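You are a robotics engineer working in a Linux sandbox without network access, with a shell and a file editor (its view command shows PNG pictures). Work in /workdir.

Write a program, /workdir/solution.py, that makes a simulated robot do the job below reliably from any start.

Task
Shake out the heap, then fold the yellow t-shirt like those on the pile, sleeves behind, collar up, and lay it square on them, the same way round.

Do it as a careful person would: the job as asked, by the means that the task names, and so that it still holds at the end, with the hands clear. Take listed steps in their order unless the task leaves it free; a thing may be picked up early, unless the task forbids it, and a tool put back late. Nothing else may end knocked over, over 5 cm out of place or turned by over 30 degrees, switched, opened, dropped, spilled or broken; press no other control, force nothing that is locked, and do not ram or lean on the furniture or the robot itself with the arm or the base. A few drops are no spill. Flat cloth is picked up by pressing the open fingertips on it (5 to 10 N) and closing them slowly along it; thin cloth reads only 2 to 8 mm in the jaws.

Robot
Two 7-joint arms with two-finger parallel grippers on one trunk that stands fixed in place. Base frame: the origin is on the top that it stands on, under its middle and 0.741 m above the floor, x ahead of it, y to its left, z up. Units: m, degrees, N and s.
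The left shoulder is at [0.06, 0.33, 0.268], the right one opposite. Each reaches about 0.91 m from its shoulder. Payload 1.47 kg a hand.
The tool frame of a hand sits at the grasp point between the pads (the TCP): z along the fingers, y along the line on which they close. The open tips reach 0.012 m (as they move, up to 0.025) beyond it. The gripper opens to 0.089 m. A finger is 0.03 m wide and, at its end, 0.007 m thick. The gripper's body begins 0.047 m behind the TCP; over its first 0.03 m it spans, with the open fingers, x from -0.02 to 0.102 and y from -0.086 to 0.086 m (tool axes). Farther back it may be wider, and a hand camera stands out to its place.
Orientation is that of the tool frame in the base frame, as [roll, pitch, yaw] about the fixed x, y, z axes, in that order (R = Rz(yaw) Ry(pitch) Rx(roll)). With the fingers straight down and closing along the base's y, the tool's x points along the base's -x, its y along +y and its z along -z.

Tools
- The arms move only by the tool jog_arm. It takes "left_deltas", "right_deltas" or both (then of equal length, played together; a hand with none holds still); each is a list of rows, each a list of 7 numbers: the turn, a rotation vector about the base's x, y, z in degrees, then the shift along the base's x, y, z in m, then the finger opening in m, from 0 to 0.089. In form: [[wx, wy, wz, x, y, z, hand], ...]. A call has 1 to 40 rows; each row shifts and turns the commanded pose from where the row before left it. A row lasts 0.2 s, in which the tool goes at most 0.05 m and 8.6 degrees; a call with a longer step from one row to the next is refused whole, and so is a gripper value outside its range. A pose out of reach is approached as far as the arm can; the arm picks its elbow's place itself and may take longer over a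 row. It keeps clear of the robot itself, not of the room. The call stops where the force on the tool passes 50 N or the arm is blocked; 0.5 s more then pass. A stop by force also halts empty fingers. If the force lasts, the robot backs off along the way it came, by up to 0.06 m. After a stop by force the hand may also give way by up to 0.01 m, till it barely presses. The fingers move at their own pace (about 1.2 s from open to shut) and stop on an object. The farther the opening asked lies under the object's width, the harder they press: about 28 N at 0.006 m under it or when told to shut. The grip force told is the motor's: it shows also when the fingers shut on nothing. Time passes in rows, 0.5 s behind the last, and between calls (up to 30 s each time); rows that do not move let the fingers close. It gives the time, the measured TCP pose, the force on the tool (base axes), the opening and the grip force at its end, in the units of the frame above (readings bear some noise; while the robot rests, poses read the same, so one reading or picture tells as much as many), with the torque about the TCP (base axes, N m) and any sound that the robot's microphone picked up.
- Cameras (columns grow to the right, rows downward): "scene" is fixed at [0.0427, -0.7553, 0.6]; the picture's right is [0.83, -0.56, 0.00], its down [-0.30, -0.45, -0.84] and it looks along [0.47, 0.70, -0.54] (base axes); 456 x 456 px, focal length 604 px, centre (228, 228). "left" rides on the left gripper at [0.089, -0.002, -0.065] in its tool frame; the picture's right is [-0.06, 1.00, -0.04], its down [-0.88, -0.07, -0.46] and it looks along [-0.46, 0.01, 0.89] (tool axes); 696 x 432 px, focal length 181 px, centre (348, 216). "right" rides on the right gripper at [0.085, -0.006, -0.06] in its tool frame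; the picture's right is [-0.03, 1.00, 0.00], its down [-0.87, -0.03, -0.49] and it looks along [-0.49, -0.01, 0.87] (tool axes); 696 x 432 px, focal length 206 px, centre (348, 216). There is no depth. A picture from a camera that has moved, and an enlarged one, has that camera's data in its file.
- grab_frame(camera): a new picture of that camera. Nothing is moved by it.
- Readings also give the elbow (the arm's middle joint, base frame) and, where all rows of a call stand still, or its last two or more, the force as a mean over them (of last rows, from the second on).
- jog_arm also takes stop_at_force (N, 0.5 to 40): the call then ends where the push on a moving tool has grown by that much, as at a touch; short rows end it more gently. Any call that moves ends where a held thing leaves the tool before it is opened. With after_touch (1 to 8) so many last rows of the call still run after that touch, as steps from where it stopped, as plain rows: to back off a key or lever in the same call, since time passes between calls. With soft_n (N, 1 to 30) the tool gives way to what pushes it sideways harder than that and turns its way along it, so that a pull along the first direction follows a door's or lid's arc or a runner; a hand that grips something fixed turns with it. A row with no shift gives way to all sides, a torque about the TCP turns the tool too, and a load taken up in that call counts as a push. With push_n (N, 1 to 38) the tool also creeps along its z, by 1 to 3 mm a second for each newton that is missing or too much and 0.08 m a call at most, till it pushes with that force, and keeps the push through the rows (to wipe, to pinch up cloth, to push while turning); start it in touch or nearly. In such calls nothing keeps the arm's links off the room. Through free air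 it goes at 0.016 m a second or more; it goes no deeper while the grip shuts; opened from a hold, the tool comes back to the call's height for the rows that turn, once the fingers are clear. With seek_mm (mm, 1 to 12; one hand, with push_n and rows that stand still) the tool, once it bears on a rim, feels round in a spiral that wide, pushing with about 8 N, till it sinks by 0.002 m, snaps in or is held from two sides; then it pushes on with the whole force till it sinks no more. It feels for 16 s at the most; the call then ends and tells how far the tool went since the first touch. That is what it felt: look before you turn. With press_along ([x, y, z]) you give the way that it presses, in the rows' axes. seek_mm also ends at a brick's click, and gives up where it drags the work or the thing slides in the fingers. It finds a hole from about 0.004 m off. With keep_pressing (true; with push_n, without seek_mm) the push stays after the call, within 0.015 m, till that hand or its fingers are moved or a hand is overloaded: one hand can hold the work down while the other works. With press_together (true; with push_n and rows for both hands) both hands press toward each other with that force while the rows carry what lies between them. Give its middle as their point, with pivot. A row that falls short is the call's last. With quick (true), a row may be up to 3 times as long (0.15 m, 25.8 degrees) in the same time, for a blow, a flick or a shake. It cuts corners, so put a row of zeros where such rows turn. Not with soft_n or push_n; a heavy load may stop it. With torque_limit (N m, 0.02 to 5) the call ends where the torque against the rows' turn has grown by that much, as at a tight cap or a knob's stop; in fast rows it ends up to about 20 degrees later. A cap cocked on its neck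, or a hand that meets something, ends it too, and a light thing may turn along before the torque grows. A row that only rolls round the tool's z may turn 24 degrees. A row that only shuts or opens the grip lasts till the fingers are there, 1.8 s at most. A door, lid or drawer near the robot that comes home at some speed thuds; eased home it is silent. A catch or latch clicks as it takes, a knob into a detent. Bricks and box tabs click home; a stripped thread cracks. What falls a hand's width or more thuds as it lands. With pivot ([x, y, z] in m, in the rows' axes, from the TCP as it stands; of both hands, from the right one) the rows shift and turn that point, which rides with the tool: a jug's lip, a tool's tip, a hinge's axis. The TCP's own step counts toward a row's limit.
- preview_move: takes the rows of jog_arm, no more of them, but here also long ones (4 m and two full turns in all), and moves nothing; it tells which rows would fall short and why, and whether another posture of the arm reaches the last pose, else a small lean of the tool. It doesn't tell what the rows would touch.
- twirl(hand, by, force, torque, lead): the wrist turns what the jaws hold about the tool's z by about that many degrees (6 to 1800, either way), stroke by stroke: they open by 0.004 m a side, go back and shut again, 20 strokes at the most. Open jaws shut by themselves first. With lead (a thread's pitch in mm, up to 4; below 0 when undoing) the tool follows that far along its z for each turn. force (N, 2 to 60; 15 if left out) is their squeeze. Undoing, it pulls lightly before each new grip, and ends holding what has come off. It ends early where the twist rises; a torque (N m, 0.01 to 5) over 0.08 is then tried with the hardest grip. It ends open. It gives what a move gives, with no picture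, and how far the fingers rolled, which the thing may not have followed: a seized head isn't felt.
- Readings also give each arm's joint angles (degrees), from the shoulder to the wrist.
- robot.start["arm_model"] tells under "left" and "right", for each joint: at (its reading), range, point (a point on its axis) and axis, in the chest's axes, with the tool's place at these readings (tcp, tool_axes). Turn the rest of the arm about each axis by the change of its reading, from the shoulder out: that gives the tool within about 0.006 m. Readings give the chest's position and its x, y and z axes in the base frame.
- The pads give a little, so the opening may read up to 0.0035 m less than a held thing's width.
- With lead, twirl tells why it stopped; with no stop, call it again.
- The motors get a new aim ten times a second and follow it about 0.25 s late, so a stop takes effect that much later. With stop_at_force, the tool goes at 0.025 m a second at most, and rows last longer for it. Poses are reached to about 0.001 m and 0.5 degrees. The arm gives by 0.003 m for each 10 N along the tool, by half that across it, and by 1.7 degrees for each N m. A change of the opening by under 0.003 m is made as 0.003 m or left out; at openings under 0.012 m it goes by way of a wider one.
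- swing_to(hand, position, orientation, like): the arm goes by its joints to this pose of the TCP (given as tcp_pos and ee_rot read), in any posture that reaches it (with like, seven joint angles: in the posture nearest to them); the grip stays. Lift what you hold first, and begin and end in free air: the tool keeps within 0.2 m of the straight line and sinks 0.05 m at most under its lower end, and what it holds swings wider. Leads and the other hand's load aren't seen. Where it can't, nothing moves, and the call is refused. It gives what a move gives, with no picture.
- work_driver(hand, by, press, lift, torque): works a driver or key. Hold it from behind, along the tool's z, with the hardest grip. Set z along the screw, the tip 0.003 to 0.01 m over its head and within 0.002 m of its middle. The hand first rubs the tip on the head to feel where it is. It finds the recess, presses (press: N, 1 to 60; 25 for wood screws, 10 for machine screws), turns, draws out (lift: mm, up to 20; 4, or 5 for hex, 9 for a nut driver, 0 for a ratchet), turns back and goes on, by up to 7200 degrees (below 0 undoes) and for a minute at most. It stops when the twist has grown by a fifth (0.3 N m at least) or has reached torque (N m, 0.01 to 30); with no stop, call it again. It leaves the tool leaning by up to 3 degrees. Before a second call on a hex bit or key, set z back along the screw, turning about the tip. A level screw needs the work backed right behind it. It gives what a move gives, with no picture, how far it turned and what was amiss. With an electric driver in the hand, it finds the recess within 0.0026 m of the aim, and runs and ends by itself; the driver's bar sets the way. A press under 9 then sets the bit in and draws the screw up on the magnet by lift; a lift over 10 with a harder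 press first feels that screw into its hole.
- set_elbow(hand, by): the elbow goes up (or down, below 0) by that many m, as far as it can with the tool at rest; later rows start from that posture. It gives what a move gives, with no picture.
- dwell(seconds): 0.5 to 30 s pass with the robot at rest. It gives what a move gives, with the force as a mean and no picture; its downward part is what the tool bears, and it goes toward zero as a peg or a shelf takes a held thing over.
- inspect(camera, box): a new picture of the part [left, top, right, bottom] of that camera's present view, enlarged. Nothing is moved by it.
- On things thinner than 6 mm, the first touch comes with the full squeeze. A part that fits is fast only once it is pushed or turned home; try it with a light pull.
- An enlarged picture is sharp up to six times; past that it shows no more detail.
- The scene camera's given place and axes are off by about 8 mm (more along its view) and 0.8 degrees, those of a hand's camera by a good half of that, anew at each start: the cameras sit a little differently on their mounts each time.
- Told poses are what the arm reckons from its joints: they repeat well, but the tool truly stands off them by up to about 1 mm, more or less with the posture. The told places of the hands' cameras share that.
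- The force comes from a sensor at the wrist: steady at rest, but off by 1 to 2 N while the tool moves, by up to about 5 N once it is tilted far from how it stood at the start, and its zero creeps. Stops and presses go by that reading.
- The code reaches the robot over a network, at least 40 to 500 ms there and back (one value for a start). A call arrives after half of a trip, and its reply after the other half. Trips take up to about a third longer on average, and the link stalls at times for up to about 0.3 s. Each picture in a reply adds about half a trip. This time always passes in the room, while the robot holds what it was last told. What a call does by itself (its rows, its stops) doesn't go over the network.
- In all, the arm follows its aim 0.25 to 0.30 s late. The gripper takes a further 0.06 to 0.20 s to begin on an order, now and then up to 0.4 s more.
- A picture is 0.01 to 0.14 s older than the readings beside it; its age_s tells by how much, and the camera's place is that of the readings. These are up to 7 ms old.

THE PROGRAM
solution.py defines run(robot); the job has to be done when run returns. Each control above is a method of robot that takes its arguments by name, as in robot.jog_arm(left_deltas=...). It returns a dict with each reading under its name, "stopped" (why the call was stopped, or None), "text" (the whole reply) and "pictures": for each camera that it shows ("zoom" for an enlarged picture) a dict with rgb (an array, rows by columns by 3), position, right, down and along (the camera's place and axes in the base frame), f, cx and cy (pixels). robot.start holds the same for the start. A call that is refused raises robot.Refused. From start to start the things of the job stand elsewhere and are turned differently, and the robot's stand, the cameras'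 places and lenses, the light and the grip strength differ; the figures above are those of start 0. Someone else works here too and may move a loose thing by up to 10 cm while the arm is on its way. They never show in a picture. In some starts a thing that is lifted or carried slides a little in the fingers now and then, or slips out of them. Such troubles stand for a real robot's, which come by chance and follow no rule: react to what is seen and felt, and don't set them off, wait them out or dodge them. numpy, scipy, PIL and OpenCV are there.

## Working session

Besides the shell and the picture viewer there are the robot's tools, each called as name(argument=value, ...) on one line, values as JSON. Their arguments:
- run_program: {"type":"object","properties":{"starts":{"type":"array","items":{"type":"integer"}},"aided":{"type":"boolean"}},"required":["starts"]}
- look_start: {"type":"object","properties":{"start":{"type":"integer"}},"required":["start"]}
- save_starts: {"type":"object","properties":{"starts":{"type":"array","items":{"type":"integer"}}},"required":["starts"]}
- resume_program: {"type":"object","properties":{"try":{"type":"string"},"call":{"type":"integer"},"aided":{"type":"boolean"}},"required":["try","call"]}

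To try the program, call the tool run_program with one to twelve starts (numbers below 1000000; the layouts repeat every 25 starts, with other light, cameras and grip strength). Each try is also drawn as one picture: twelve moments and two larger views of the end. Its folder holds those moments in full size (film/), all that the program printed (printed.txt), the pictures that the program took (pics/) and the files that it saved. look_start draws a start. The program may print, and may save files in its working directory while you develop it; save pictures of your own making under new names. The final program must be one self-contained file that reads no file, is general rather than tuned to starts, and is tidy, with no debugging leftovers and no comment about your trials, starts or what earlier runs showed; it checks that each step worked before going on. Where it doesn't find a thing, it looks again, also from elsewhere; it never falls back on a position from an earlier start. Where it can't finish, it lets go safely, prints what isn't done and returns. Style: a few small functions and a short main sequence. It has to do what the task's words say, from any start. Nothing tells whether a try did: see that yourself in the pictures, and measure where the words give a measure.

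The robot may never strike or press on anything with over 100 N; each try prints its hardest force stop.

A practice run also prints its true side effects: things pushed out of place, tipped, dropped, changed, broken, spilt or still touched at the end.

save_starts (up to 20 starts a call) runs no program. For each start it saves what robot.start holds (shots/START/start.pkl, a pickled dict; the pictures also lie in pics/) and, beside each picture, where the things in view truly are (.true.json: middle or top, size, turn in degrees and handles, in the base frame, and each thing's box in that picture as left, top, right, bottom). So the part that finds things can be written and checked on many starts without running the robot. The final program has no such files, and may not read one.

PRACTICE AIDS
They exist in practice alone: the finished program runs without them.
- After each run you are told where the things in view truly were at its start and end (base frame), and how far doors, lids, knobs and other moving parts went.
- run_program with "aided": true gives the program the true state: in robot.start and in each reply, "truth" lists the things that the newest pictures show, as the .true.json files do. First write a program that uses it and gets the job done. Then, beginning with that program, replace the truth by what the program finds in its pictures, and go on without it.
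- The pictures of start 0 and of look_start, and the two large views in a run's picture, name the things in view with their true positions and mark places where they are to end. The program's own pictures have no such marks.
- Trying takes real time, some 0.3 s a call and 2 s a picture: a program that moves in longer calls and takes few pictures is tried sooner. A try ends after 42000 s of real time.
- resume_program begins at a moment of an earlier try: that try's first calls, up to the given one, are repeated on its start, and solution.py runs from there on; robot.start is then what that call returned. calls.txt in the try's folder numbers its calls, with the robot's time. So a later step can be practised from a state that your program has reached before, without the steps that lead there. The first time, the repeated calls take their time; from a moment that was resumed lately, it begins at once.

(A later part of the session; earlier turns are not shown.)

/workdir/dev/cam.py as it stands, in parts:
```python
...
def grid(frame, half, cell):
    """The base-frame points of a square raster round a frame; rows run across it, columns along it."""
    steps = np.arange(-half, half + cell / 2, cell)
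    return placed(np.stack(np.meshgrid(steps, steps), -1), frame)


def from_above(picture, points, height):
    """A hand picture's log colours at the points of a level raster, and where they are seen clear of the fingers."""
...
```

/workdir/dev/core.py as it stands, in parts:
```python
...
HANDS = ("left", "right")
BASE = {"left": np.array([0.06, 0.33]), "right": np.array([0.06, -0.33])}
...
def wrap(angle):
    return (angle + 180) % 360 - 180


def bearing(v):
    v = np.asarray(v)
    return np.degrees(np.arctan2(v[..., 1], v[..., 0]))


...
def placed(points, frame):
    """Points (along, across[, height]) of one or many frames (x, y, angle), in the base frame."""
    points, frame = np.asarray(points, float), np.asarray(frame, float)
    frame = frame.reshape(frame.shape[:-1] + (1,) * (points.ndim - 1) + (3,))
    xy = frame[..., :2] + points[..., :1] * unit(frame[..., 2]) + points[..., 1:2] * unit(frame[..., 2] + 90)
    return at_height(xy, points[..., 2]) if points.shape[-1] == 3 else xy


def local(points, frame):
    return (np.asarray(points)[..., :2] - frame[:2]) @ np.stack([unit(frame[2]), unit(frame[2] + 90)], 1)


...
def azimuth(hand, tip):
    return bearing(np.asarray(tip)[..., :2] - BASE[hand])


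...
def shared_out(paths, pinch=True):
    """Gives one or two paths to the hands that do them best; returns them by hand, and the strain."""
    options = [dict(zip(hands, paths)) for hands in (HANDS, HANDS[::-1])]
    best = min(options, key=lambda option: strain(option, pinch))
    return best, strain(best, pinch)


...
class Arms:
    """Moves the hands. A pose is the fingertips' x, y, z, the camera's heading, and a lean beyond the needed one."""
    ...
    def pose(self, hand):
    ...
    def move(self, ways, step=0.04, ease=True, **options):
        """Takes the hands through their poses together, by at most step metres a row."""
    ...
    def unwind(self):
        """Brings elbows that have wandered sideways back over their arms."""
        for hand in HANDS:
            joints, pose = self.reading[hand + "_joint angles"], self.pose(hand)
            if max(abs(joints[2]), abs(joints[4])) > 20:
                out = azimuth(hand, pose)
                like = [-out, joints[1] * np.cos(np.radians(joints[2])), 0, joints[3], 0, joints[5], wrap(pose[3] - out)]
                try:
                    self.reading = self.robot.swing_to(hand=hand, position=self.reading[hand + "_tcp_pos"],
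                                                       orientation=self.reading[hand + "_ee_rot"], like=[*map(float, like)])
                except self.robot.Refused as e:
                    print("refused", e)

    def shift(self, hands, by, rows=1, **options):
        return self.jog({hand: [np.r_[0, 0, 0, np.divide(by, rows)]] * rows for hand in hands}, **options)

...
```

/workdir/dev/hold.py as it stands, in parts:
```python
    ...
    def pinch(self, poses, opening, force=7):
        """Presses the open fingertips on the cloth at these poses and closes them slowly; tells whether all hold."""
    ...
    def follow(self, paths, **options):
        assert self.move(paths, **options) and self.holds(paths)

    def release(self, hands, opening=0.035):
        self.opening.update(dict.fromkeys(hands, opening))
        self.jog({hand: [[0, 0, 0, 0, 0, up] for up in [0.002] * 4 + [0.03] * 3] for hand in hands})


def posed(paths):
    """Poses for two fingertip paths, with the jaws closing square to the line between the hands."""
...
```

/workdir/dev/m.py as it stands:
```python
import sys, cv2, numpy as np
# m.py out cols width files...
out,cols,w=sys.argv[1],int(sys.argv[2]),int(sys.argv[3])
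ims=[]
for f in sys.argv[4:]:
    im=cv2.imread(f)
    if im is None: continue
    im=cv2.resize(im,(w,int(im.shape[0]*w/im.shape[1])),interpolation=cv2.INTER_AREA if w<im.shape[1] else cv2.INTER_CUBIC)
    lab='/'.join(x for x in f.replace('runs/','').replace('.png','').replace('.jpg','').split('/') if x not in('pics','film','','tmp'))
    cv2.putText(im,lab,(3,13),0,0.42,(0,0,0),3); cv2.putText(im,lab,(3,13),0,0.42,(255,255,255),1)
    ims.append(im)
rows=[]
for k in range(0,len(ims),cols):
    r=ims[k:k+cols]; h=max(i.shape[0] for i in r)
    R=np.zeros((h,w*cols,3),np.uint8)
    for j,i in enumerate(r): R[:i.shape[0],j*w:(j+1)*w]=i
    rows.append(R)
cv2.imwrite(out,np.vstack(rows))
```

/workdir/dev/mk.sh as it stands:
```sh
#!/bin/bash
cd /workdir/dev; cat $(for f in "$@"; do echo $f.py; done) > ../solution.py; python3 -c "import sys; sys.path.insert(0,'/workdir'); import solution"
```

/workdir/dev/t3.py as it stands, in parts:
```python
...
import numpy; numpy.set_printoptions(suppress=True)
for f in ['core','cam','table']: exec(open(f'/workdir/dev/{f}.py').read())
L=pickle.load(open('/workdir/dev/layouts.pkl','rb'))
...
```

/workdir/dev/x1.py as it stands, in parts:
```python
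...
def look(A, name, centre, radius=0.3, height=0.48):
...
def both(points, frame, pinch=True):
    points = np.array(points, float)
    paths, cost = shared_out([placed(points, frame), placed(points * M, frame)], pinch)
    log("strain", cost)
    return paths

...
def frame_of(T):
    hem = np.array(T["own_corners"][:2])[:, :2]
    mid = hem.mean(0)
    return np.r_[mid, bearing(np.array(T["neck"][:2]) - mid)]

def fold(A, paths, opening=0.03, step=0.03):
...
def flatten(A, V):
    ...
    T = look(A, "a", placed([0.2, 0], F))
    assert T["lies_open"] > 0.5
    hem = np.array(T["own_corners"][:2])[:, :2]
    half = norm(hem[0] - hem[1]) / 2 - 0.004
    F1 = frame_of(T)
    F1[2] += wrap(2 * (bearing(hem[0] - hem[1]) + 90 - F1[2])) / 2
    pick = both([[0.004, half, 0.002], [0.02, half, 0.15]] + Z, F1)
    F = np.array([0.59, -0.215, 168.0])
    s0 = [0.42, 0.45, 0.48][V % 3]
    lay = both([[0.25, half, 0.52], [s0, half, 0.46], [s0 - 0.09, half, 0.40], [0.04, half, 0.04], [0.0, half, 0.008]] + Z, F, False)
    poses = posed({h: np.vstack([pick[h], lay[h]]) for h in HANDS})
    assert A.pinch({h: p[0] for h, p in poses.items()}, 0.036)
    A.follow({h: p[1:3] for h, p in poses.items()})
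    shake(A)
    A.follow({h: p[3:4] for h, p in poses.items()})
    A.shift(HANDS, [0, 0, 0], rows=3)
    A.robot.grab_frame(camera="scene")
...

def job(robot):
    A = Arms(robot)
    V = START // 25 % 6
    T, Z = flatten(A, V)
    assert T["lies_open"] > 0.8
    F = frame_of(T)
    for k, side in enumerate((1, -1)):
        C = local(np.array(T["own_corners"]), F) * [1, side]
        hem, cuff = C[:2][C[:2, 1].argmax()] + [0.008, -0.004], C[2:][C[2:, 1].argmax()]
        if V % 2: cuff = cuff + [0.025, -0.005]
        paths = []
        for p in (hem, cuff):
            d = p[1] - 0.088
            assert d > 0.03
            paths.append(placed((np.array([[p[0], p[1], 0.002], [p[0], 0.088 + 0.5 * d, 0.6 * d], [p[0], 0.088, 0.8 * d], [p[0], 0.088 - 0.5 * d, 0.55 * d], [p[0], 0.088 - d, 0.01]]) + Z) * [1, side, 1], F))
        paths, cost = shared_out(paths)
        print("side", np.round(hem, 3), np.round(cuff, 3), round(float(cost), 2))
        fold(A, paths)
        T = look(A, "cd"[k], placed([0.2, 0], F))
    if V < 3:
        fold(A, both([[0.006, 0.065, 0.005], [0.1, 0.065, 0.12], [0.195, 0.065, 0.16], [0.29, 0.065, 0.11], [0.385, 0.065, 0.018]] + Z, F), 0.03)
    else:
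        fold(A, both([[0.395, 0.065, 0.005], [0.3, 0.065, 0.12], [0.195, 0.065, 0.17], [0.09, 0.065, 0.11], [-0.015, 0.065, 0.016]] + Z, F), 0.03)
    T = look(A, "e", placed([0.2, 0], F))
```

View /tmp/a.png

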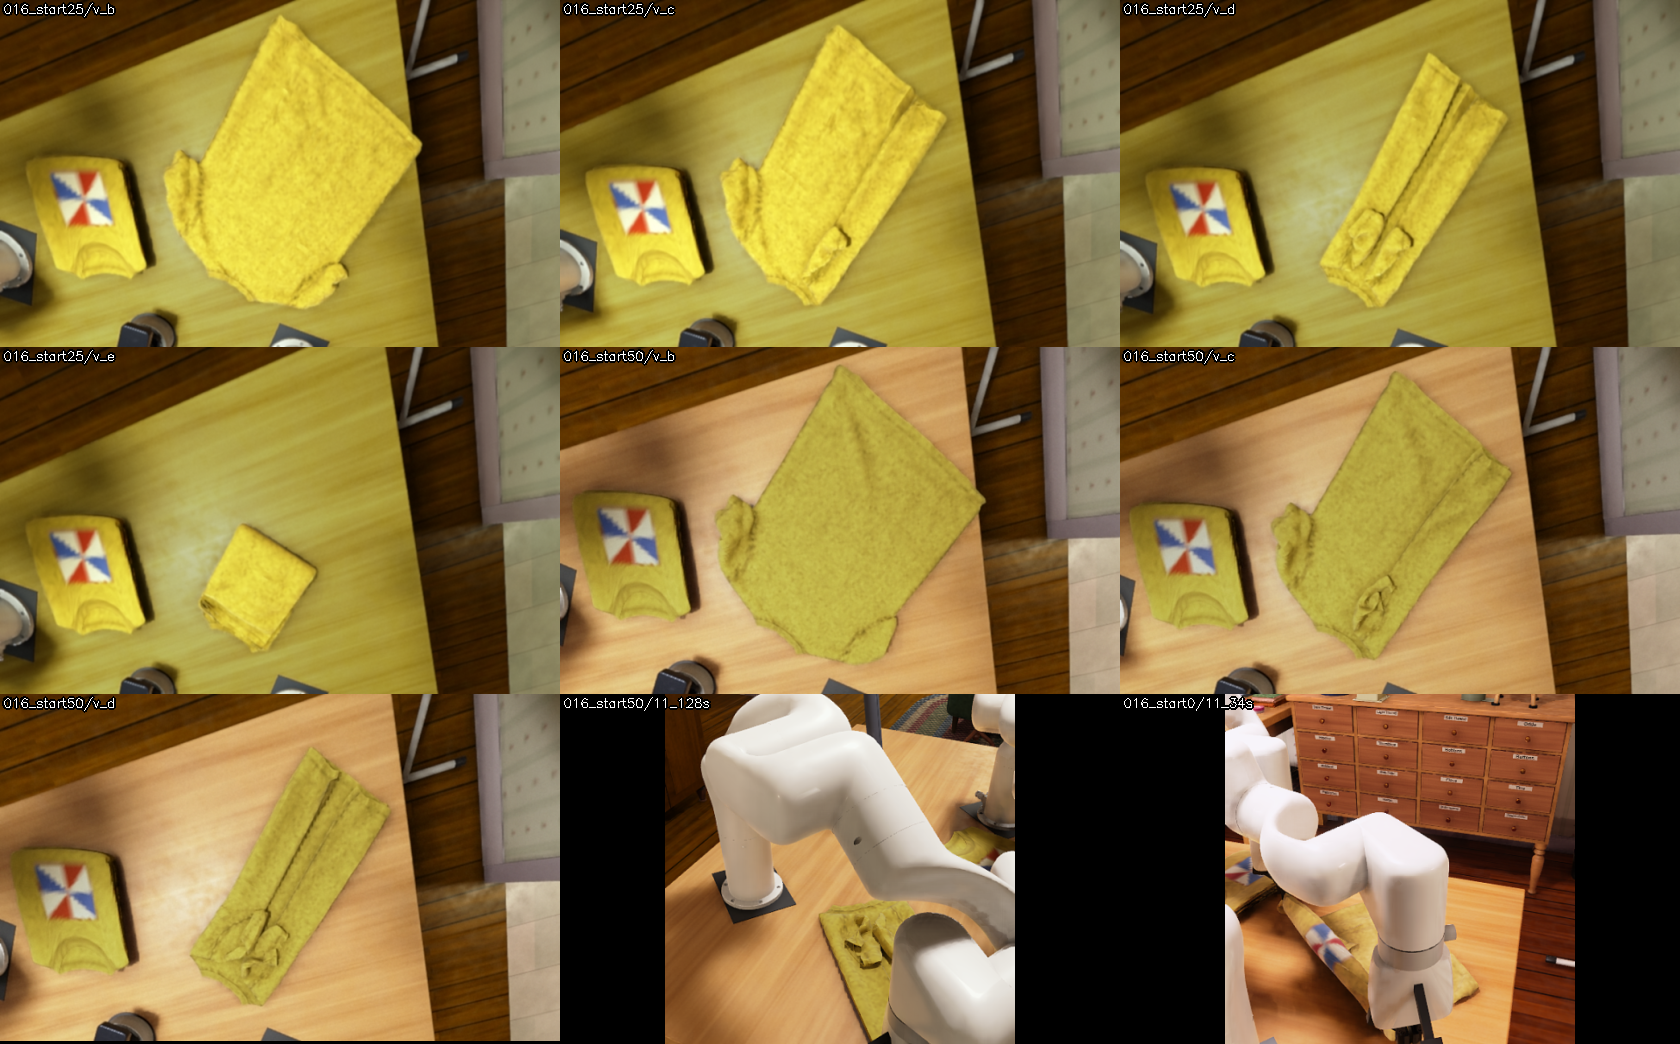

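```bash
cd /workdir && python3 - <<'E'
s=open('dev/core.py').read()
s=s.replace('''                out = azimuth(hand, pose)
                like = [-out, joints[1] * np.cos(np.radians(joints[2])), 0, joints[3], 0, joints[5], wrap(pose[3] - out)]
''','''                out, sign = azimuth(hand, pose), np.sign(BASE[hand][1])
                like = [-sign * out, 0, 0, 100, 0, 80, sign * wrap(pose[3] - out)]
''')
open('dev/core.py','w').write(s)
E
cat > dev/o.py <<'E'
# o.py out cols half cell run:name[:hand] ... ortho views round the shirt
import sys,pickle
for f in ['core','cam']: exec(open(f'/workdir/dev/{f}.py').read())
out,cols,half,cell=sys.argv[1],int(sys.argv[2]),float(sys.argv[3]),float(sys.argv[4])
ims=[]
for a in sys.argv[5:]:
    run,name,*hand=a.split(':'); D=pickle.load(open(f'/workdir/runs/{run}/d.pkl','rb'))
    P,T=D[name]; T0=D.get('b',D[name])[1]
    hem=np.array(T0['own_corners'][:2])[:,:2].mean(0); ang=bearing(np.array(T0['neck'][:2])-hem)
    F=np.r_[T['centre'][:2],ang-90]
    G=grid(F,half,cell)[::-1]
    c,seen=from_above(P[hand[0] if hand else 'right'],G,0.005)
    im=np.clip(np.exp(c)-12,0,255).astype(np.uint8)[...,::-1].copy()
    for p in T['own_corners']+[T['neck']]:
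        q=local(np.array(p),F); cv2.circle(im,(int((q[0]+half)/cell),int((half-q[1])/cell)),2,(0,0,255),-1)
    for k in np.arange(-half,half,0.05): cv2.line(im,(int((k+half)/cell),0),(int((k+half)/cell),5),(0,0,0)); cv2.line(im,(0,int((k+half)/cell)),(5,int((k+half)/cell)),(0,0,0))
    cv2.putText(im,a,(8,20),0,0.45,(255,255,255)); ims.append(im)
while len(ims)%cols: ims.append(0*ims[0])
cv2.imwrite(out,np.vstack([np.hstack(ims[k:k+cols]) for k in range(0,len(ims),cols)]))
E
python3 dev/o.py /tmp/a.png 3 0.27 0.001 016_start25:b 016_start50:b 016_start25:b:left 016_start25:d 016_start50:d 016_start25:e; grep -n "" runs/016_start25/calls.txt | sed -n '25,80p' | tr '\n' ';'
```

```text
25:25 48.2 s jog_arm;26:26 52.1 s jog_arm;27:27 54.5 s jog_arm;28:28 56.7 s jog_arm;29:29 58.0 s jog_arm;30:30 58.1 s grab_frame;31:31 63.2 s jog_arm;32:32 65.4 s jog_arm;33:33 68.1 s jog_arm;34:34 72.3 s swing_to;35:35 72.4 s grab_frame;36:36 72.6 s inspect;37:37 72.8 s grab_frame;38:38 72.9 s inspect;39:39 76.2 s jog_arm;40:40 78.5 s swing_to;41:41 80.5 s jog_arm;42:42 81.8 s jog_arm;43:43 83.5 s jog_arm;44:44 86.7 s jog_arm;45:45 88.9 s jog_arm;46:46 91.8 s jog_arm;47:47 91.9 s grab_frame;48:48 92.0 s inspect;49:49 92.2 s grab_frame;50:50 92.3 s inspect;51:51 94.9 s jog_arm;52:52 97.6 s swing_to;53:53 99.6 s jog_arm;54:54 100.9 s jog_arm;55:55 102.5 s jog_arm;56:56 105.0 s jog_arm;57:57 107.0 s jog_arm;58:58 109.9 s jog_arm;59:59 112.3 s swing_to;60:60 112.4 s grab_frame;61:61 112.6 s inspect;62:62 112.8 s grab_frame;63:63 112.9 s inspect;64:64 116.8 s jog_arm;65:65 118.3 s swing_to;66:66 120.2 s jog_arm;67:67 121.4 s jog_arm;68:68 123.1 s jog_arm;69:69 127.6 s jog_arm;70:70 130.4 s jog_arm;71:71 133.4 s jog_arm;72:72 135.4 s swing_to;73:73 138.2 s swing_to;74:74 138.3 s grab_frame;75:75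 138.4 s inspect;76:76 138.6 s grab_frame;77:77 138.8 s inspect;
```

View /tmp/a.png

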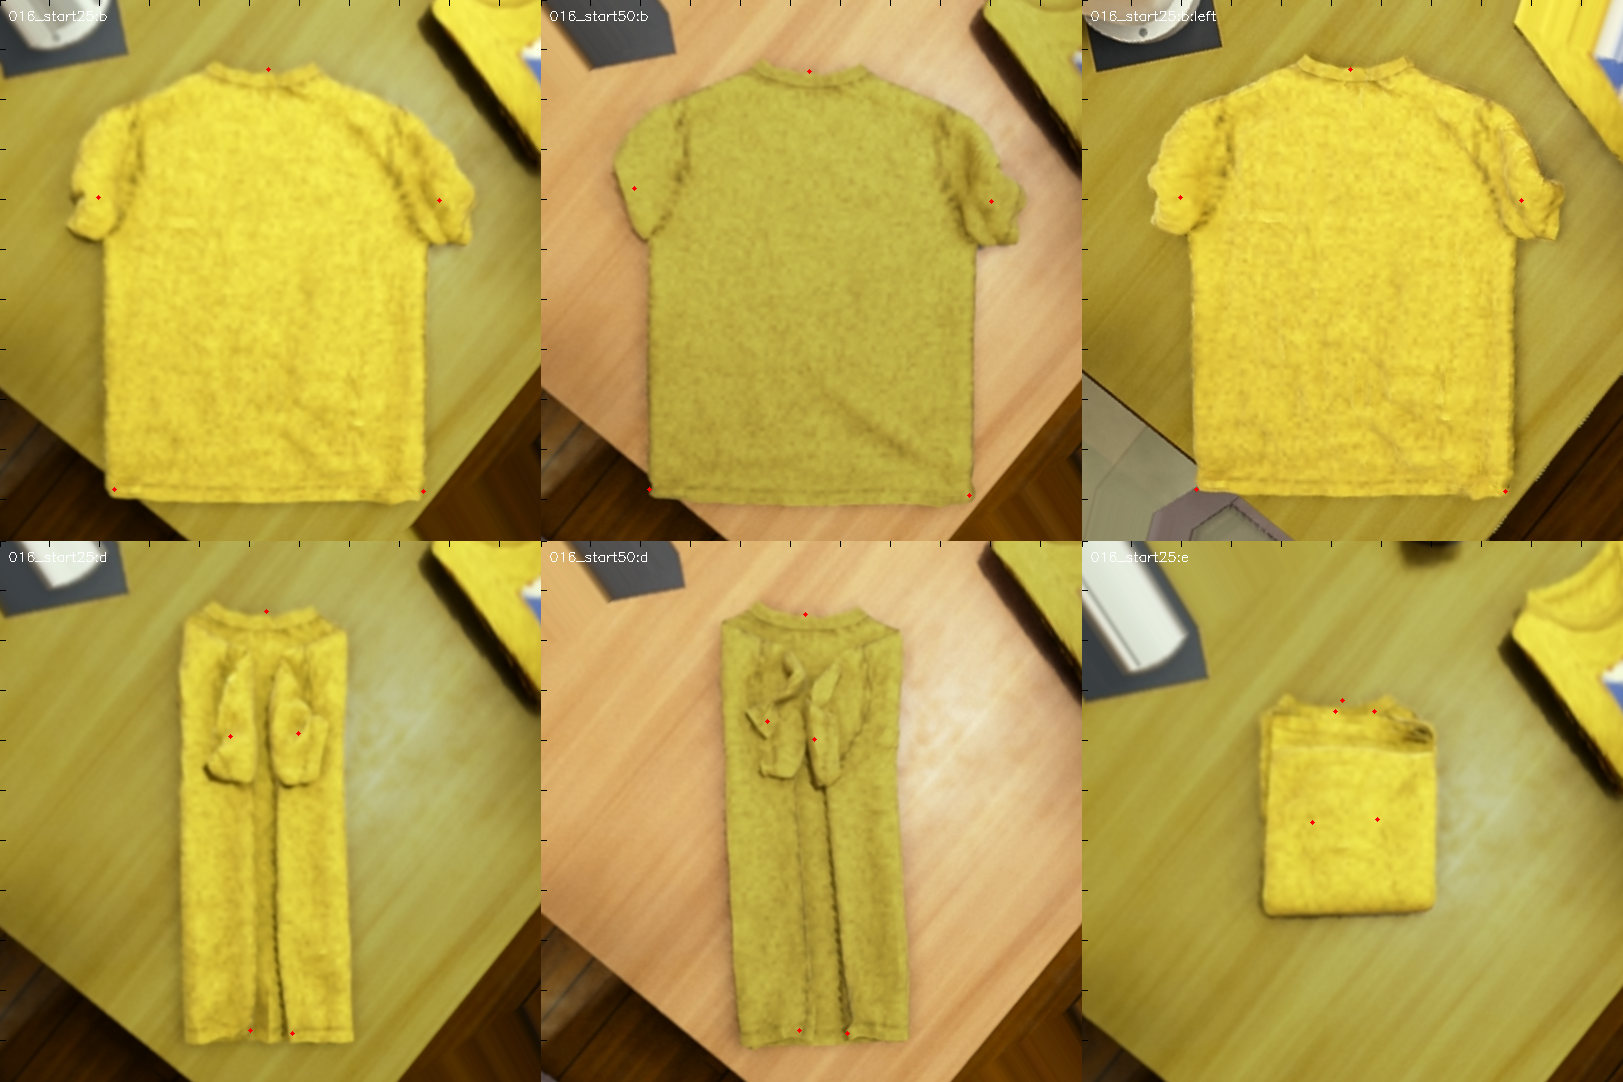

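```bash
cd /workdir && python3 - <<'E'
s=open('dev/x1.py').read()
s=s.replace("s0 = [0.42, 0.45, 0.48][V % 3]","s0 = [0.42, 0.45, 0.39][V % 3]")
i=s.index("        if V % 2: cuff")
s=s[:i]+'''        cuff = np.array([[0.30, 0.188], [0.365, 0.15], [0.335, 0.18]][V % 3])
        paths = []
        for p in (hem, cuff):
            d = p[1] - 0.093
            assert d > 0.03
            paths.append(placed((np.array([[p[0], p[1], 0.002 + 0.01 * (p is cuff)], [p[0], 0.093 + 0.5 * d, 0.6 * d], [p[0], 0.093, 0.8 * d], [p[0], 0.093 - 0.5 * d, 0.55 * d], [p[0], 0.093 - d, 0.01+ 0.005 * (p is cuff)]]) + Z) * [1, side, 1], F))
        paths, cost = shared_out(paths)
        fold(A, paths)
        T = look(A, "cd"[k], placed([0.2, 0], F))
    pile = np.array([0.213, 0.15, 203.0])
    top = Z + [0, 0, 0.03]
    back = pile + [0, 0, -180]
    w = 0.072
    if V < 3:
        fold(A, both([[0.0, w, 0.005], [0.1, w, 0.12], [0.195, w, 0.16], [0.29, w, 0.11], [0.385, w, 0.018]] + Z, F), [0.03, 0.045, 0.06][V])
    elif V < 5:
        fold(A, both([[0.40, w, 0.005], [0.3, w, 0.12], [0.195, w, 0.17], [0.09, w, 0.11], [-0.015, w, 0.016]] + Z, F), 0.04)
    else:
        a = both([[0.40, w, 0.005], [0.3, w, 0.2], [0.1, w, 0.47]] + Z, F)
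        b = both([[0.13, w, 0.44], [0.08, w, 0.39], [-0.1, w, 0.215], [0.0, w, 0.13], [0.09, w, 0.016]] + top, back)
        fold(A, {h: np.vstack([a[h], b[h]]) for h in HANDS}, 0.04)
    if V < 5:
        T = look(A, "e", placed([0.3 if V < 3 else 0.1, 0], F), 0.16, 0.35)
    if V in (1, 4):
        if V == 1:
            a = both([[0.385, w, 0.015], [0.36, w, 0.1], [0.25, w, 0.27]] + Z, F)
            b = both([[-0.13, w, 0.23], [-0.1, w, 0.18], [0.06, w, 0.03], [0.075, w, 0.012]] + top, back)
        else:
            a = both([[0.19, w, 0.012], [0.16, w, 0.1], [0.05, w, 0.29]] + Z, F)
            b = both([[0.15, w, 0.25], [0.11, w, 0.2], [-0.08, w, 0.03], [-0.1, w, 0.012]] + top, back)
        fold(A, {h: np.vstack([a[h], b[h]]) for h in HANDS}, 0.05)
    elif V < 5:
        if V == 0:
            a, turn = [[0.21, 0, 0.012], [0.24, 0, 0.1], [0.36, 0, 0.29]], -145
        if V == 3:
            a, turn = [[0.185, 0, 0.012], [0.16, 0, 0.1], [0.05, 0, 0.29]], -145
        b = [[0.15, 0, 0.25], [0.11, 0, 0.2], [-0.08, 0, 0.03], [-0.1, 0, 0.012]]
        if V == 2:
            a, turn = [[0.385, 0, 0.015], [0.36, 0, 0.1], [0.25, 0, 0.27]], -145
            b = [[-0.13, 0, 0.23], [-0.1, 0, 0.18], [0.06, 0, 0.03], [0.075, 0, 0.012]]
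        P = np.vstack([np.c_[placed(a + Z, F), [F[2] - 90] * 3, [0] * 3], np.c_[placed(b + top, pile), [pile[2] - 270] * 4, [0] * 4]])
        ok = A.pinch({"right": P[0]}, 0.05)
        print("held", A.reading["right_width"])
        assert ok
        A.follow({"right": P[1:3]}, step=0.03)
        A.robot.grab_frame(camera="scene")
        A.move({"left": [0.3, 0.55, 0.3, 0, 0]}, step=0.1, quick=True)
        A.follow({"right": P[3:4]}, step=0.03)
        A.follow({"right": P[4:]}, step=0.025)
        A.release(["right"])
    T = look(A, "f", pile, 0.18, 0.35)
'''
open('dev/x1.py','w').write(s)
E
dev/mk.sh core hold cam table dbg x1
```

```text
(no output)
```

run_program(starts=[0,25,50,75,100,125], aided=true)

```text
start 0: the program ran to its end; ended at 173 s after 99 calls; force stops 0; side effects: none; picture: runs/017_start0/film.png
truly, at the start (base frame, m): yellow t-shirt middle [0.414, -0.262, 0.031], its own corners (two of the hem, then the upper outer ends) [[0.353, -0.211, 0.0], [0.411, -0.255, 0.0], [0.382, -0.368, 0.0], [0.426, -0.169, 0.0]], the middle of its top edge [0.459, -0.336, 0.004], 20% lying open; folded t-shirt middle [0.213, 0.15, 0.03], turned 113.0 degrees; folded t-shirt middle [0.212, 0.159, 0.009], turned 110.0 degrees
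truly, at the end (base frame, m): yellow t-shirt middle [0.202, 0.147, 0.059], its own corners (two of the hem, then the upper outer ends) [[0.19, 0.063, 0.051], [0.136, 0.167, 0.042], [0.073, 0.198, 0.025], [0.148, 0.044, 0.045]], the middle of its top edge [0.163, 0.144, 0.047], 27% lying open; folded t-shirt middle [0.213, 0.15, 0.03], turned 113.0 degrees; folded t-shirt middle [0.212, 0.159, 0.009], turned 110.0 degrees
z -0.0009999268918934878
[0.0044, 0.006]
a 0.63 0.042
b 0.88 0.03
held [0.0, 0.0027]
held [0.002, 0.0036]
c 0.71 0.035
held [0.0027, 0.0048]
d 0.51 0.034
held [0.0044, 0.0032]
e 0.25 0.051
held 0.004
f 0.27 0.099

start 25: the program ran to its end; ended at 156 s after 89 calls; force stops 0; side effects: child tee is still touched; picture: runs/017_start25/film.png
truly, at the start (base frame, m): yellow t-shirt middle [0.414, -0.262, 0.031], its own corners (two of the hem, then the upper outer ends) [[0.353, -0.211, 0.0], [0.411, -0.255, 0.0], [0.382, -0.368, 0.0], [0.426, -0.169, 0.0]], the middle of its top edge [0.459, -0.336, 0.004], 20% lying open; folded t-shirt middle [0.213, 0.15, 0.03], turned 113.0 degrees; folded t-shirt middle [0.212, 0.159, 0.009], turned 110.0 degrees
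truly, at the end (base frame, m): yellow t-shirt middle [0.117, 0.086, 0.099], its own corners (two of the hem, then the upper outer ends) [[0.076, 0.158, 0.2], [0.114, 0.056, 0.189], [0.191, 0.033, 0.106], [0.064, -0.003, 0.006]], the middle of its top edge [0.156, 0.008, 0.106], 17% lying open; folded t-shirt middle [0.213, 0.15, 0.03], turned 113.0 degrees; folded t-shirt middle [0.212, 0.159, 0.009], turned 110.0 degrees
z -0.0011998537837869666
[0.0041, 0.0052]
a 0.63 0.031
b 0.94 0.037
STOP t=73.6 None ['left hand out of reach, approached as far as the arm can: row 4 (row 4: the arm would meet the other arm; short by 0.014 m and 0.0 degrees)']
held [0.0023, 0.0029]
c 0.75 0.028
held [0.002, 0.0041]
d 0.57 0.03
held [0.0035, 0.0052]
e 0.3 0.037
held [0.0061, 0.0064]
STOP t=156.2 None ["left hand out of reach, approached as far as the arm can: row 27 (row 27: the arm would meet the robot's body; short by 0.029 m and 0.0 degrees)"]
abort 498

start 50: the program ran to its end; ended at 102 s after 58 calls; force stops 0; side effects: none; picture: runs/017_start50/film.png
truly, at the start (base frame, m): yellow t-shirt middle [0.414, -0.262, 0.031], its own corners (two of the hem, then the upper outer ends) [[0.353, -0.211, 0.0], [0.411, -0.255, 0.0], [0.382, -0.368, 0.0], [0.426, -0.169, 0.0]], the middle of its top edge [0.459, -0.336, 0.004], 20% lying open; folded t-shirt middle [0.213, 0.15, 0.03], turned 113.0 degrees; folded t-shirt middle [0.212, 0.159, 0.009], turned 110.0 degrees
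truly, at the end (base frame, m): yellow t-shirt middle [0.422, -0.199, 0.005], its own corners (two of the hem, then the upper outer ends) [[0.66, -0.108, 0.009], [0.572, -0.372, -0.002], [0.322, -0.341, 0.0], [0.398, -0.005, 0.008]], the middle of its top edge [0.232, -0.168, 0.0], 87% lying open
z -0.000899999999999998
[0.0045, 0.0051]
a 0.63 0.038
b 0.83 0.044
held [0.0, 0.0029]
held [0.0, 0.0048]
c 0.87 0.035
abort 472

start 75: the program ran to its end; ended at 205 s after 94 calls; force stops 0; side effects: none; picture: runs/017_start75/film.png
truly, at the start (base frame, m): yellow t-shirt middle [0.414, -0.262, 0.031], its own corners (two of the hem, then the upper outer ends) [[0.353, -0.211, 0.0], [0.411, -0.255, 0.0], [0.382, -0.368, 0.0], [0.426, -0.169, 0.0]], the middle of its top edge [0.459, -0.336, 0.004], 20% lying open; folded t-shirt middle [0.213, 0.15, 0.03], turned 113.0 degrees; folded t-shirt middle [0.212, 0.159, 0.009], turned 110.0 degrees
truly, at the end (base frame, m): yellow t-shirt middle [0.207, 0.151, 0.06], its own corners (two of the hem, then the upper outer ends) [[0.147, 0.046, 0.047], [0.107, 0.122, 0.042], [0.156, 0.174, 0.046], [0.27, 0.13, 0.063]], the middle of its top edge [0.113, 0.129, 0.062], 25% lying open; folded t-shirt middle [0.213, 0.15, 0.03], turned 113.0 degrees; folded t-shirt middle [0.212, 0.159, 0.009], turned 110.0 degrees
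z -0.0011999268918934866
[0.0044, 0.0052]
a 0.63 0.031
b 0.89 0.036
held [0.0036, 0.0036]
c 0.73 0.036
held [0.0044, 0.0031]
d 0.56 0.047
held [0.0044, 0.0044]
e 0.27 0.057
held 0.0036
f 0.25 0.099

start 100: the program ran to its end; ended at 171 s after 98 calls; force stops 0; side effects: child tee is still touched; picture: runs/017_start100/film.png
truly, at the start (base frame, m): yellow t-shirt middle [0.414, -0.262, 0.031], its own corners (two of the hem, then the upper outer ends) [[0.353, -0.211, 0.0], [0.411, -0.255, 0.0], [0.382, -0.368, 0.0], [0.426, -0.169, 0.0]], the middle of its top edge [0.459, -0.336, 0.004], 20% lying open; folded t-shirt middle [0.213, 0.15, 0.03], turned 113.0 degrees
truly, at the end (base frame, m): yellow t-shirt middle [0.248, 0.18, 0.06], its own corners (two of the hem, then the upper outer ends) [[0.246, 0.281, 0.0], [0.302, 0.14, 0.044], [0.326, 0.108, 0.041], [0.206, 0.271, 0.014]], the middle of its top edge [0.326, 0.204, 0.0], 27% lying open; folded t-shirt middle [0.213, 0.15, 0.03], turned 113.0 degrees; folded t-shirt middle [0.212, 0.159, 0.009], turned 110.0 degrees
z -0.0007999634459188998
[0.0048, 0.0053]
a 0.64 0.031
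b 0.94 0.033
held [0.0041, 0.0036]
c 0.75 0.031
held [0.002, 0.0044]
d 0.57 0.035
held [0.0, 0.0044]
held [0.0041, 0.0036]
e 0.3 0.034
STOP t=148.2 stopped in row 9 (right hand): the held thing left the tool; the commanded pose is now the measured one []
held [0.002, 0.0]
held [0.0048, 0.0065]
STOP t=170.8 None ["left hand out of reach, approached as far as the arm can: row 36 (row 36: the arm would meet the robot's body; short by 0.027 m and 3.0 degrees)"]
abort 498

start 125: the program ran to its end; ended at 164 s after 94 calls; force stops 0; side effects: none; picture: runs/017_start125/film.png
truly, at the start (base frame, m): yellow t-shirt middle [0.413, -0.262, 0.031], its own corners (two of the hem, then the upper outer ends) [[0.353, -0.211, 0.0], [0.411, -0.255, 0.0], [0.382, -0.368, 0.0], [0.426, -0.169, 0.0]], the middle of its top edge [0.459, -0.336, 0.004], 20% lying open; folded t-shirt middle [0.213, 0.15, 0.03], turned 113.0 degrees; folded t-shirt middle [0.212, 0.158, 0.009], turned 110.0 degrees
truly, at the end (base frame, m): yellow t-shirt middle [0.395, -0.148, 0.007], its own corners (two of the hem, then the upper outer ends) [[0.639, -0.083, 0.01], [0.581, -0.244, 0.017], [0.263, -0.225, 0.016], [0.361, 0.029, 0.01]], the middle of its top edge [0.198, -0.136, 0.003], 70% lying open; folded t-shirt middle [0.213, 0.15, 0.03], turned 113.0 degrees; folded t-shirt middle [0.212, 0.158, 0.009], turned 110.0 degrees
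z -0.0008995247997295071
[0.006, 0.006]
a 0.61 0.046
b 0.82 0.041
held [0.0, 0.004]
held [0.002, 0.0048]
c 0.69 0.042
held [0.0, 0.004]
held [0.0, 0.006]
d 0.7 0.036
held [0.0, 0.0]
held [0.0, 0.0]
STOP t=163.7 None ["left hand out of reach, approached as far as the arm can: row 6 (row 6: the arm would meet the robot's body; short by 0.03 m and 0.0 degrees)"]
abort 488
```

```bash
cd /workdir; python3 dev/o.py /tmp/a.png 5 0.25 0.0016 017_start{0,25,50,75,100}:b 017_start{0,25}:d 017_start125:b 017_start{75,100}:d; python3 dev/o.py /tmp/b.png 4 0.17 0.001 017_start{0,25,75,100}:e 017_start{0,75}:f:left 017_start{0,75}:f;  python3 dev/m.py /tmp/c.png 4 400 $(ls runs/017_start0/pics/*scene.png | tail -1) $(ls runs/017_start75/pics/*scene.png | tail -1) runs/017_start25/film/1[01]* runs/017_start100/film/1[01]*
```

```text
(no output)
```

View /tmp/a.png

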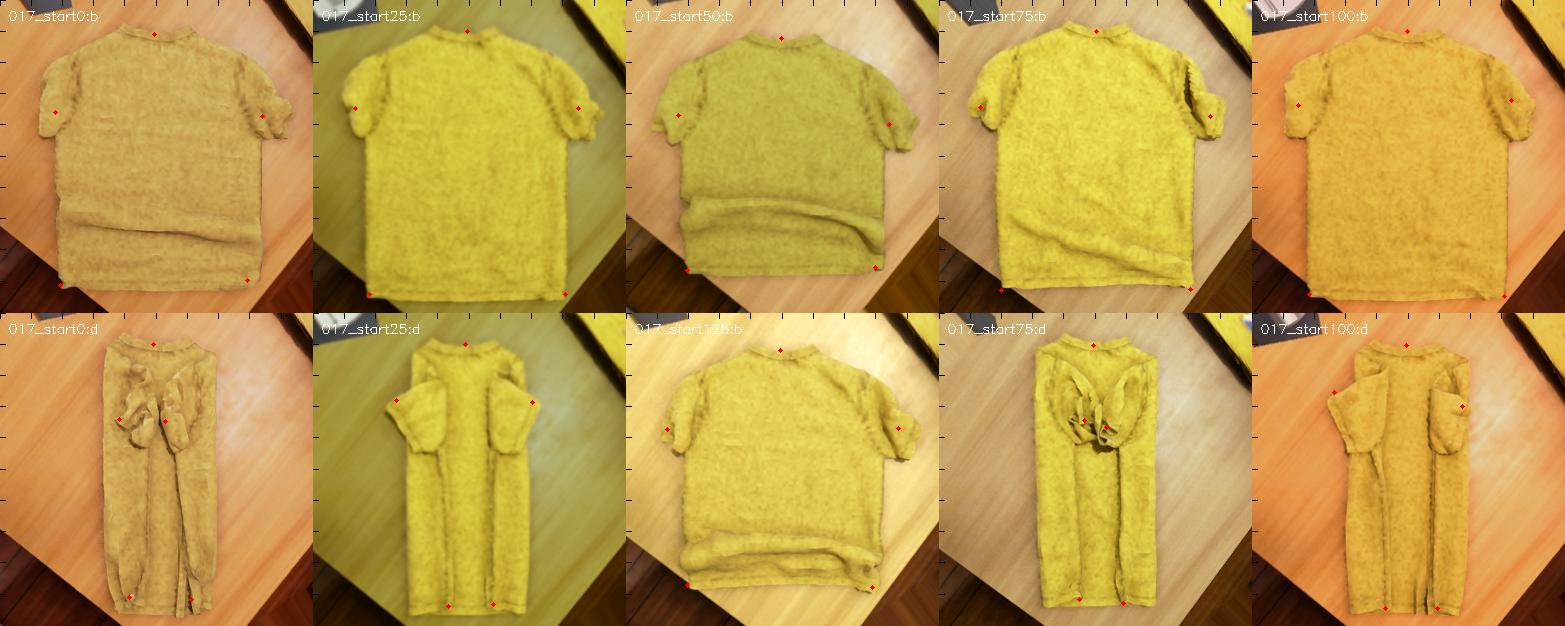

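View /tmp/b.png

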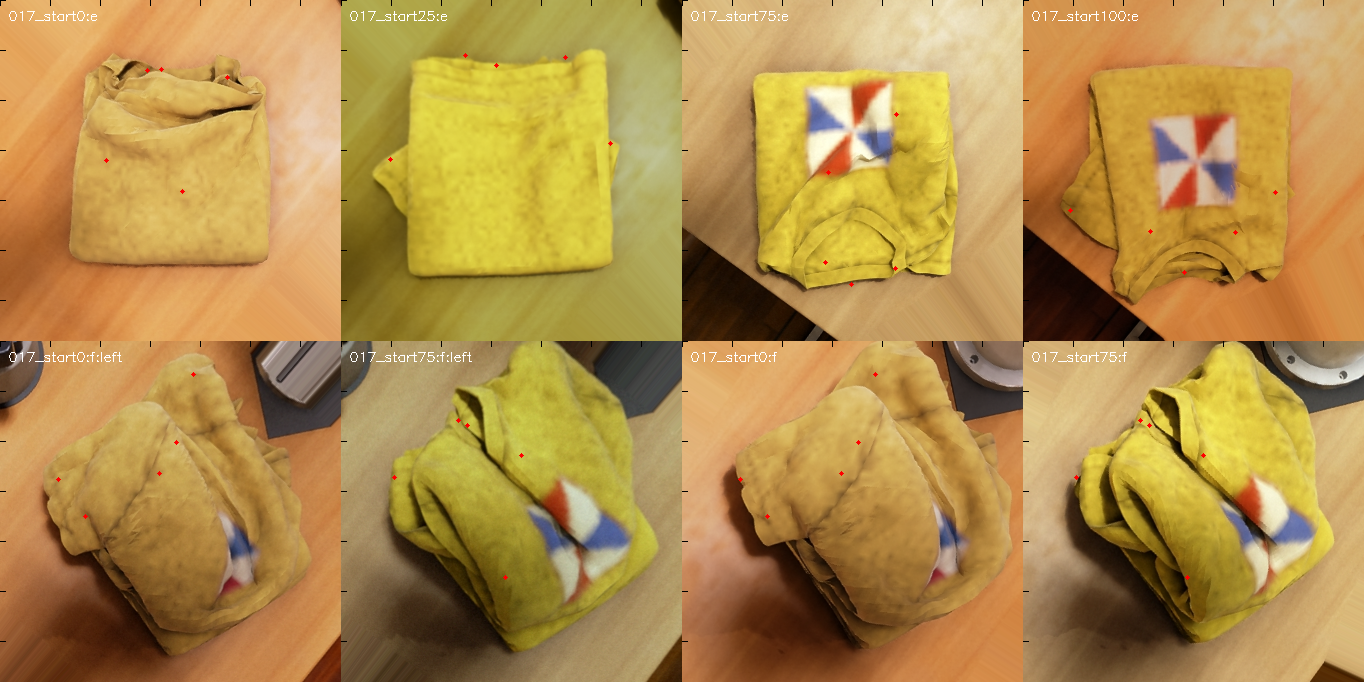

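View /tmp/c.png

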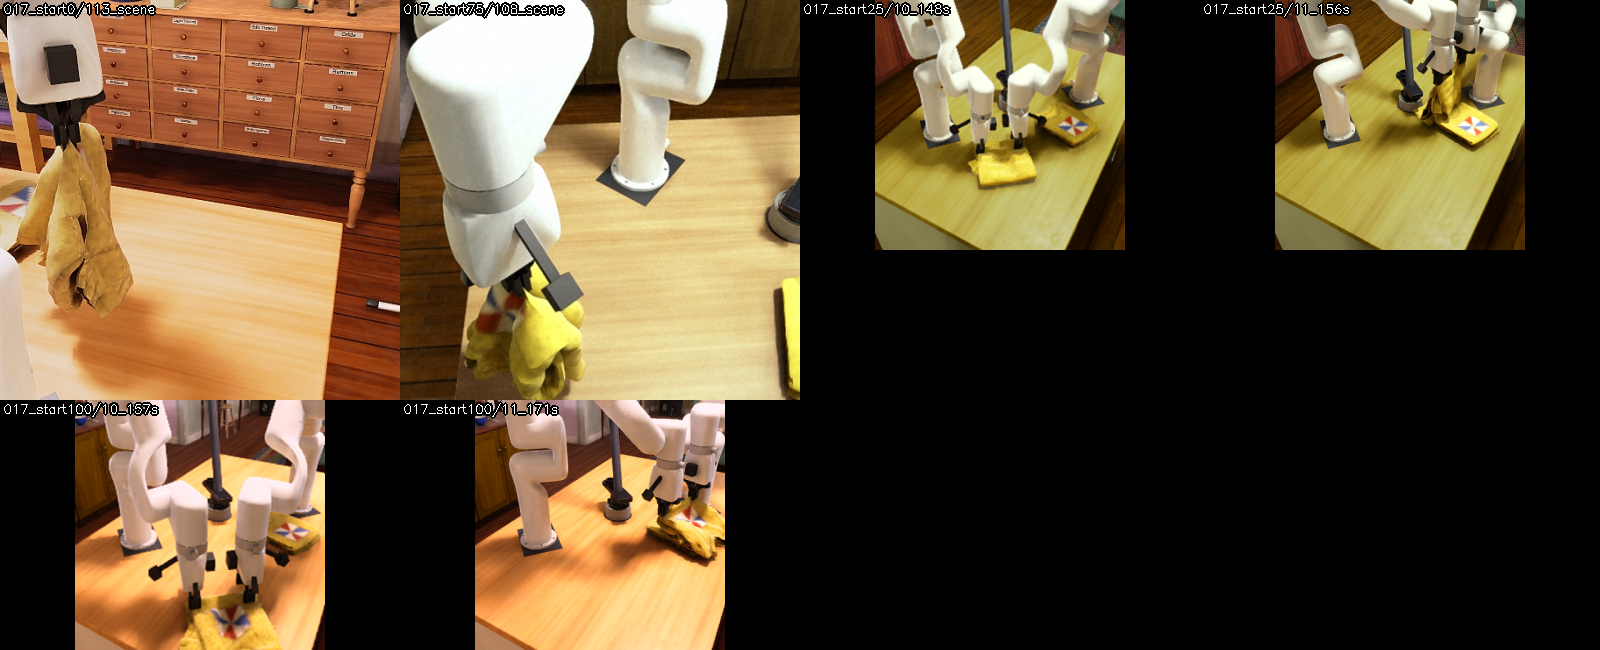

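```bash
cd /workdir
python3 - <<'E'
s=open('/workdir/dev/x1.py').read()
open('/workdir/dev/xh.py','w').write(s[:s.index("def job(robot):")])
import pickle,numpy as np
D=pickle.load(open('/workdir/runs/016_start25/d.pkl','rb'))
for k in 'bde': print(D[k][1])
E
cat > dev/x3.py <<'E'
def job(robot):
    A = Arms(robot)
    Z = np.array([0, 0, -0.001])
    T = [t for t in robot.start["truth"] if "neck" in t][0]
    F = frame_of(T)
    back = np.array([0.42, -0.18, -12])
    w = 0.07
    a = both([[0.395, w, 0.005], [0.3, w, 0.2], [0.1, w, 0.46]] + Z, F)
    b = both([[0.13, w, 0.44], [0.06, w, 0.385], [-0.12, w, 0.21], [0.0, w, 0.125], [0.085, w, 0.016]] + Z, back)
    P = posed({h: np.vstack([a[h], b[h]]) for h in HANDS})
    print(A.pinch({h: p[0] for h, p in P.items()}, 0.036), [A.reading[h + "_width"] for h in HANDS])
    A.follow({h: p[1:4] for h, p in P.items()}, step=0.035)
    A.shift(HANDS, [0, 0, 0], 8)
    robot.grab_frame(camera="scene")
    A.follow({h: p[4:6] for h, p in P.items()}, step=0.03)
    robot.grab_frame(camera="scene")
    A.follow({h: p[6:] for h, p in P.items()}, step=0.03)
    A.release(HANDS)
    look(A, "f", back, 0.18, 0.35)
E
dev/mk.sh core hold cam table dbg xh x3
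```

```text
{'name': 'yellow t-shirt', 'centre': [0.386, -0.172, 0.004], 'corners': [[0.2, -0.297, 0.011], [0.571, -0.367, 0.0], [0.633, -0.065, 0.005], [0.266, 0.011, 0.002]], 'top_z': 0.035, 'own_corners': [[0.633, -0.065, 0.005], [0.571, -0.367, 0.0], [0.281, -0.326, 0.0], [0.351, 0.008, 0.009]], 'lies_open': 0.93, 'neck': [0.189, -0.134, 0.002]}
{'name': 'yellow t-shirt', 'centre': [0.388, -0.173, 0.007], 'corners': [[0.179, -0.213, 0.006], [0.594, -0.297, 0.002], [0.625, -0.133, 0.012], [0.216, -0.066, 0.008]], 'top_z': 0.036, 'own_corners': [[0.611, -0.194, 0.017], [0.599, -0.235, 0.011], [0.307, -0.197, 0.013], [0.318, -0.13, 0.008]], 'lies_open': 0.49, 'neck': [0.192, -0.138, 0.002]}
{'name': 'yellow t-shirt', 'centre': [0.305, -0.154, 0.014], 'corners': [[0.188, -0.221, 0.001], [0.386, -0.253, 0.013], [0.414, -0.092, 0.003], [0.217, -0.068, 0.005]], 'top_z': 0.04, 'own_corners': [[0.212, -0.113, 0.014], [0.204, -0.151, 0.005], [0.309, -0.195, 0.011], [0.318, -0.131, 0.008]], 'lies_open': 0.25, 'neck': [0.195, -0.142, 0.002]}
```

resume_program(try="016_start25", call=63, aided=true)

```text
start 25: the program ran to its end; ended at 143 s after 17 calls; force stops 0; side effects: none; picture: runs/018_start25/film.png
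truly, at the start (base frame, m): yellow t-shirt middle [0.414, -0.262, 0.031], its own corners (two of the hem, then the upper outer ends) [[0.353, -0.211, 0.0], [0.411, -0.255, 0.0], [0.382, -0.368, 0.0], [0.426, -0.169, 0.0]], the middle of its top edge [0.459, -0.336, 0.004], 20% lying open; folded t-shirt middle [0.213, 0.15, 0.03], turned 113.0 degrees; folded t-shirt middle [0.212, 0.159, 0.009], turned 110.0 degrees
truly, at the end (base frame, m): yellow t-shirt middle [0.432, -0.179, 0.014], its own corners (two of the hem, then the upper outer ends) [[0.546, -0.182, 0.016], [0.528, -0.214, 0.017], [0.428, -0.214, 0.011], [0.417, -0.134, 0.008]], the middle of its top edge [0.493, -0.197, 0.043], 25% lying open; folded t-shirt middle [0.213, 0.15, 0.03], turned 113.0 degrees; folded t-shirt middle [0.212, 0.159, 0.009], turned 110.0 degrees
True [0.0049, 0.0035]
f 0.25 0.063
```

```bash
cd /workdir; python3 dev/m.py /tmp/c.png 3 520 $(ls runs/018_start25/pics/*scene.png | tail -2) runs/018_start25/v_f.png
```

```text
(no output)
```

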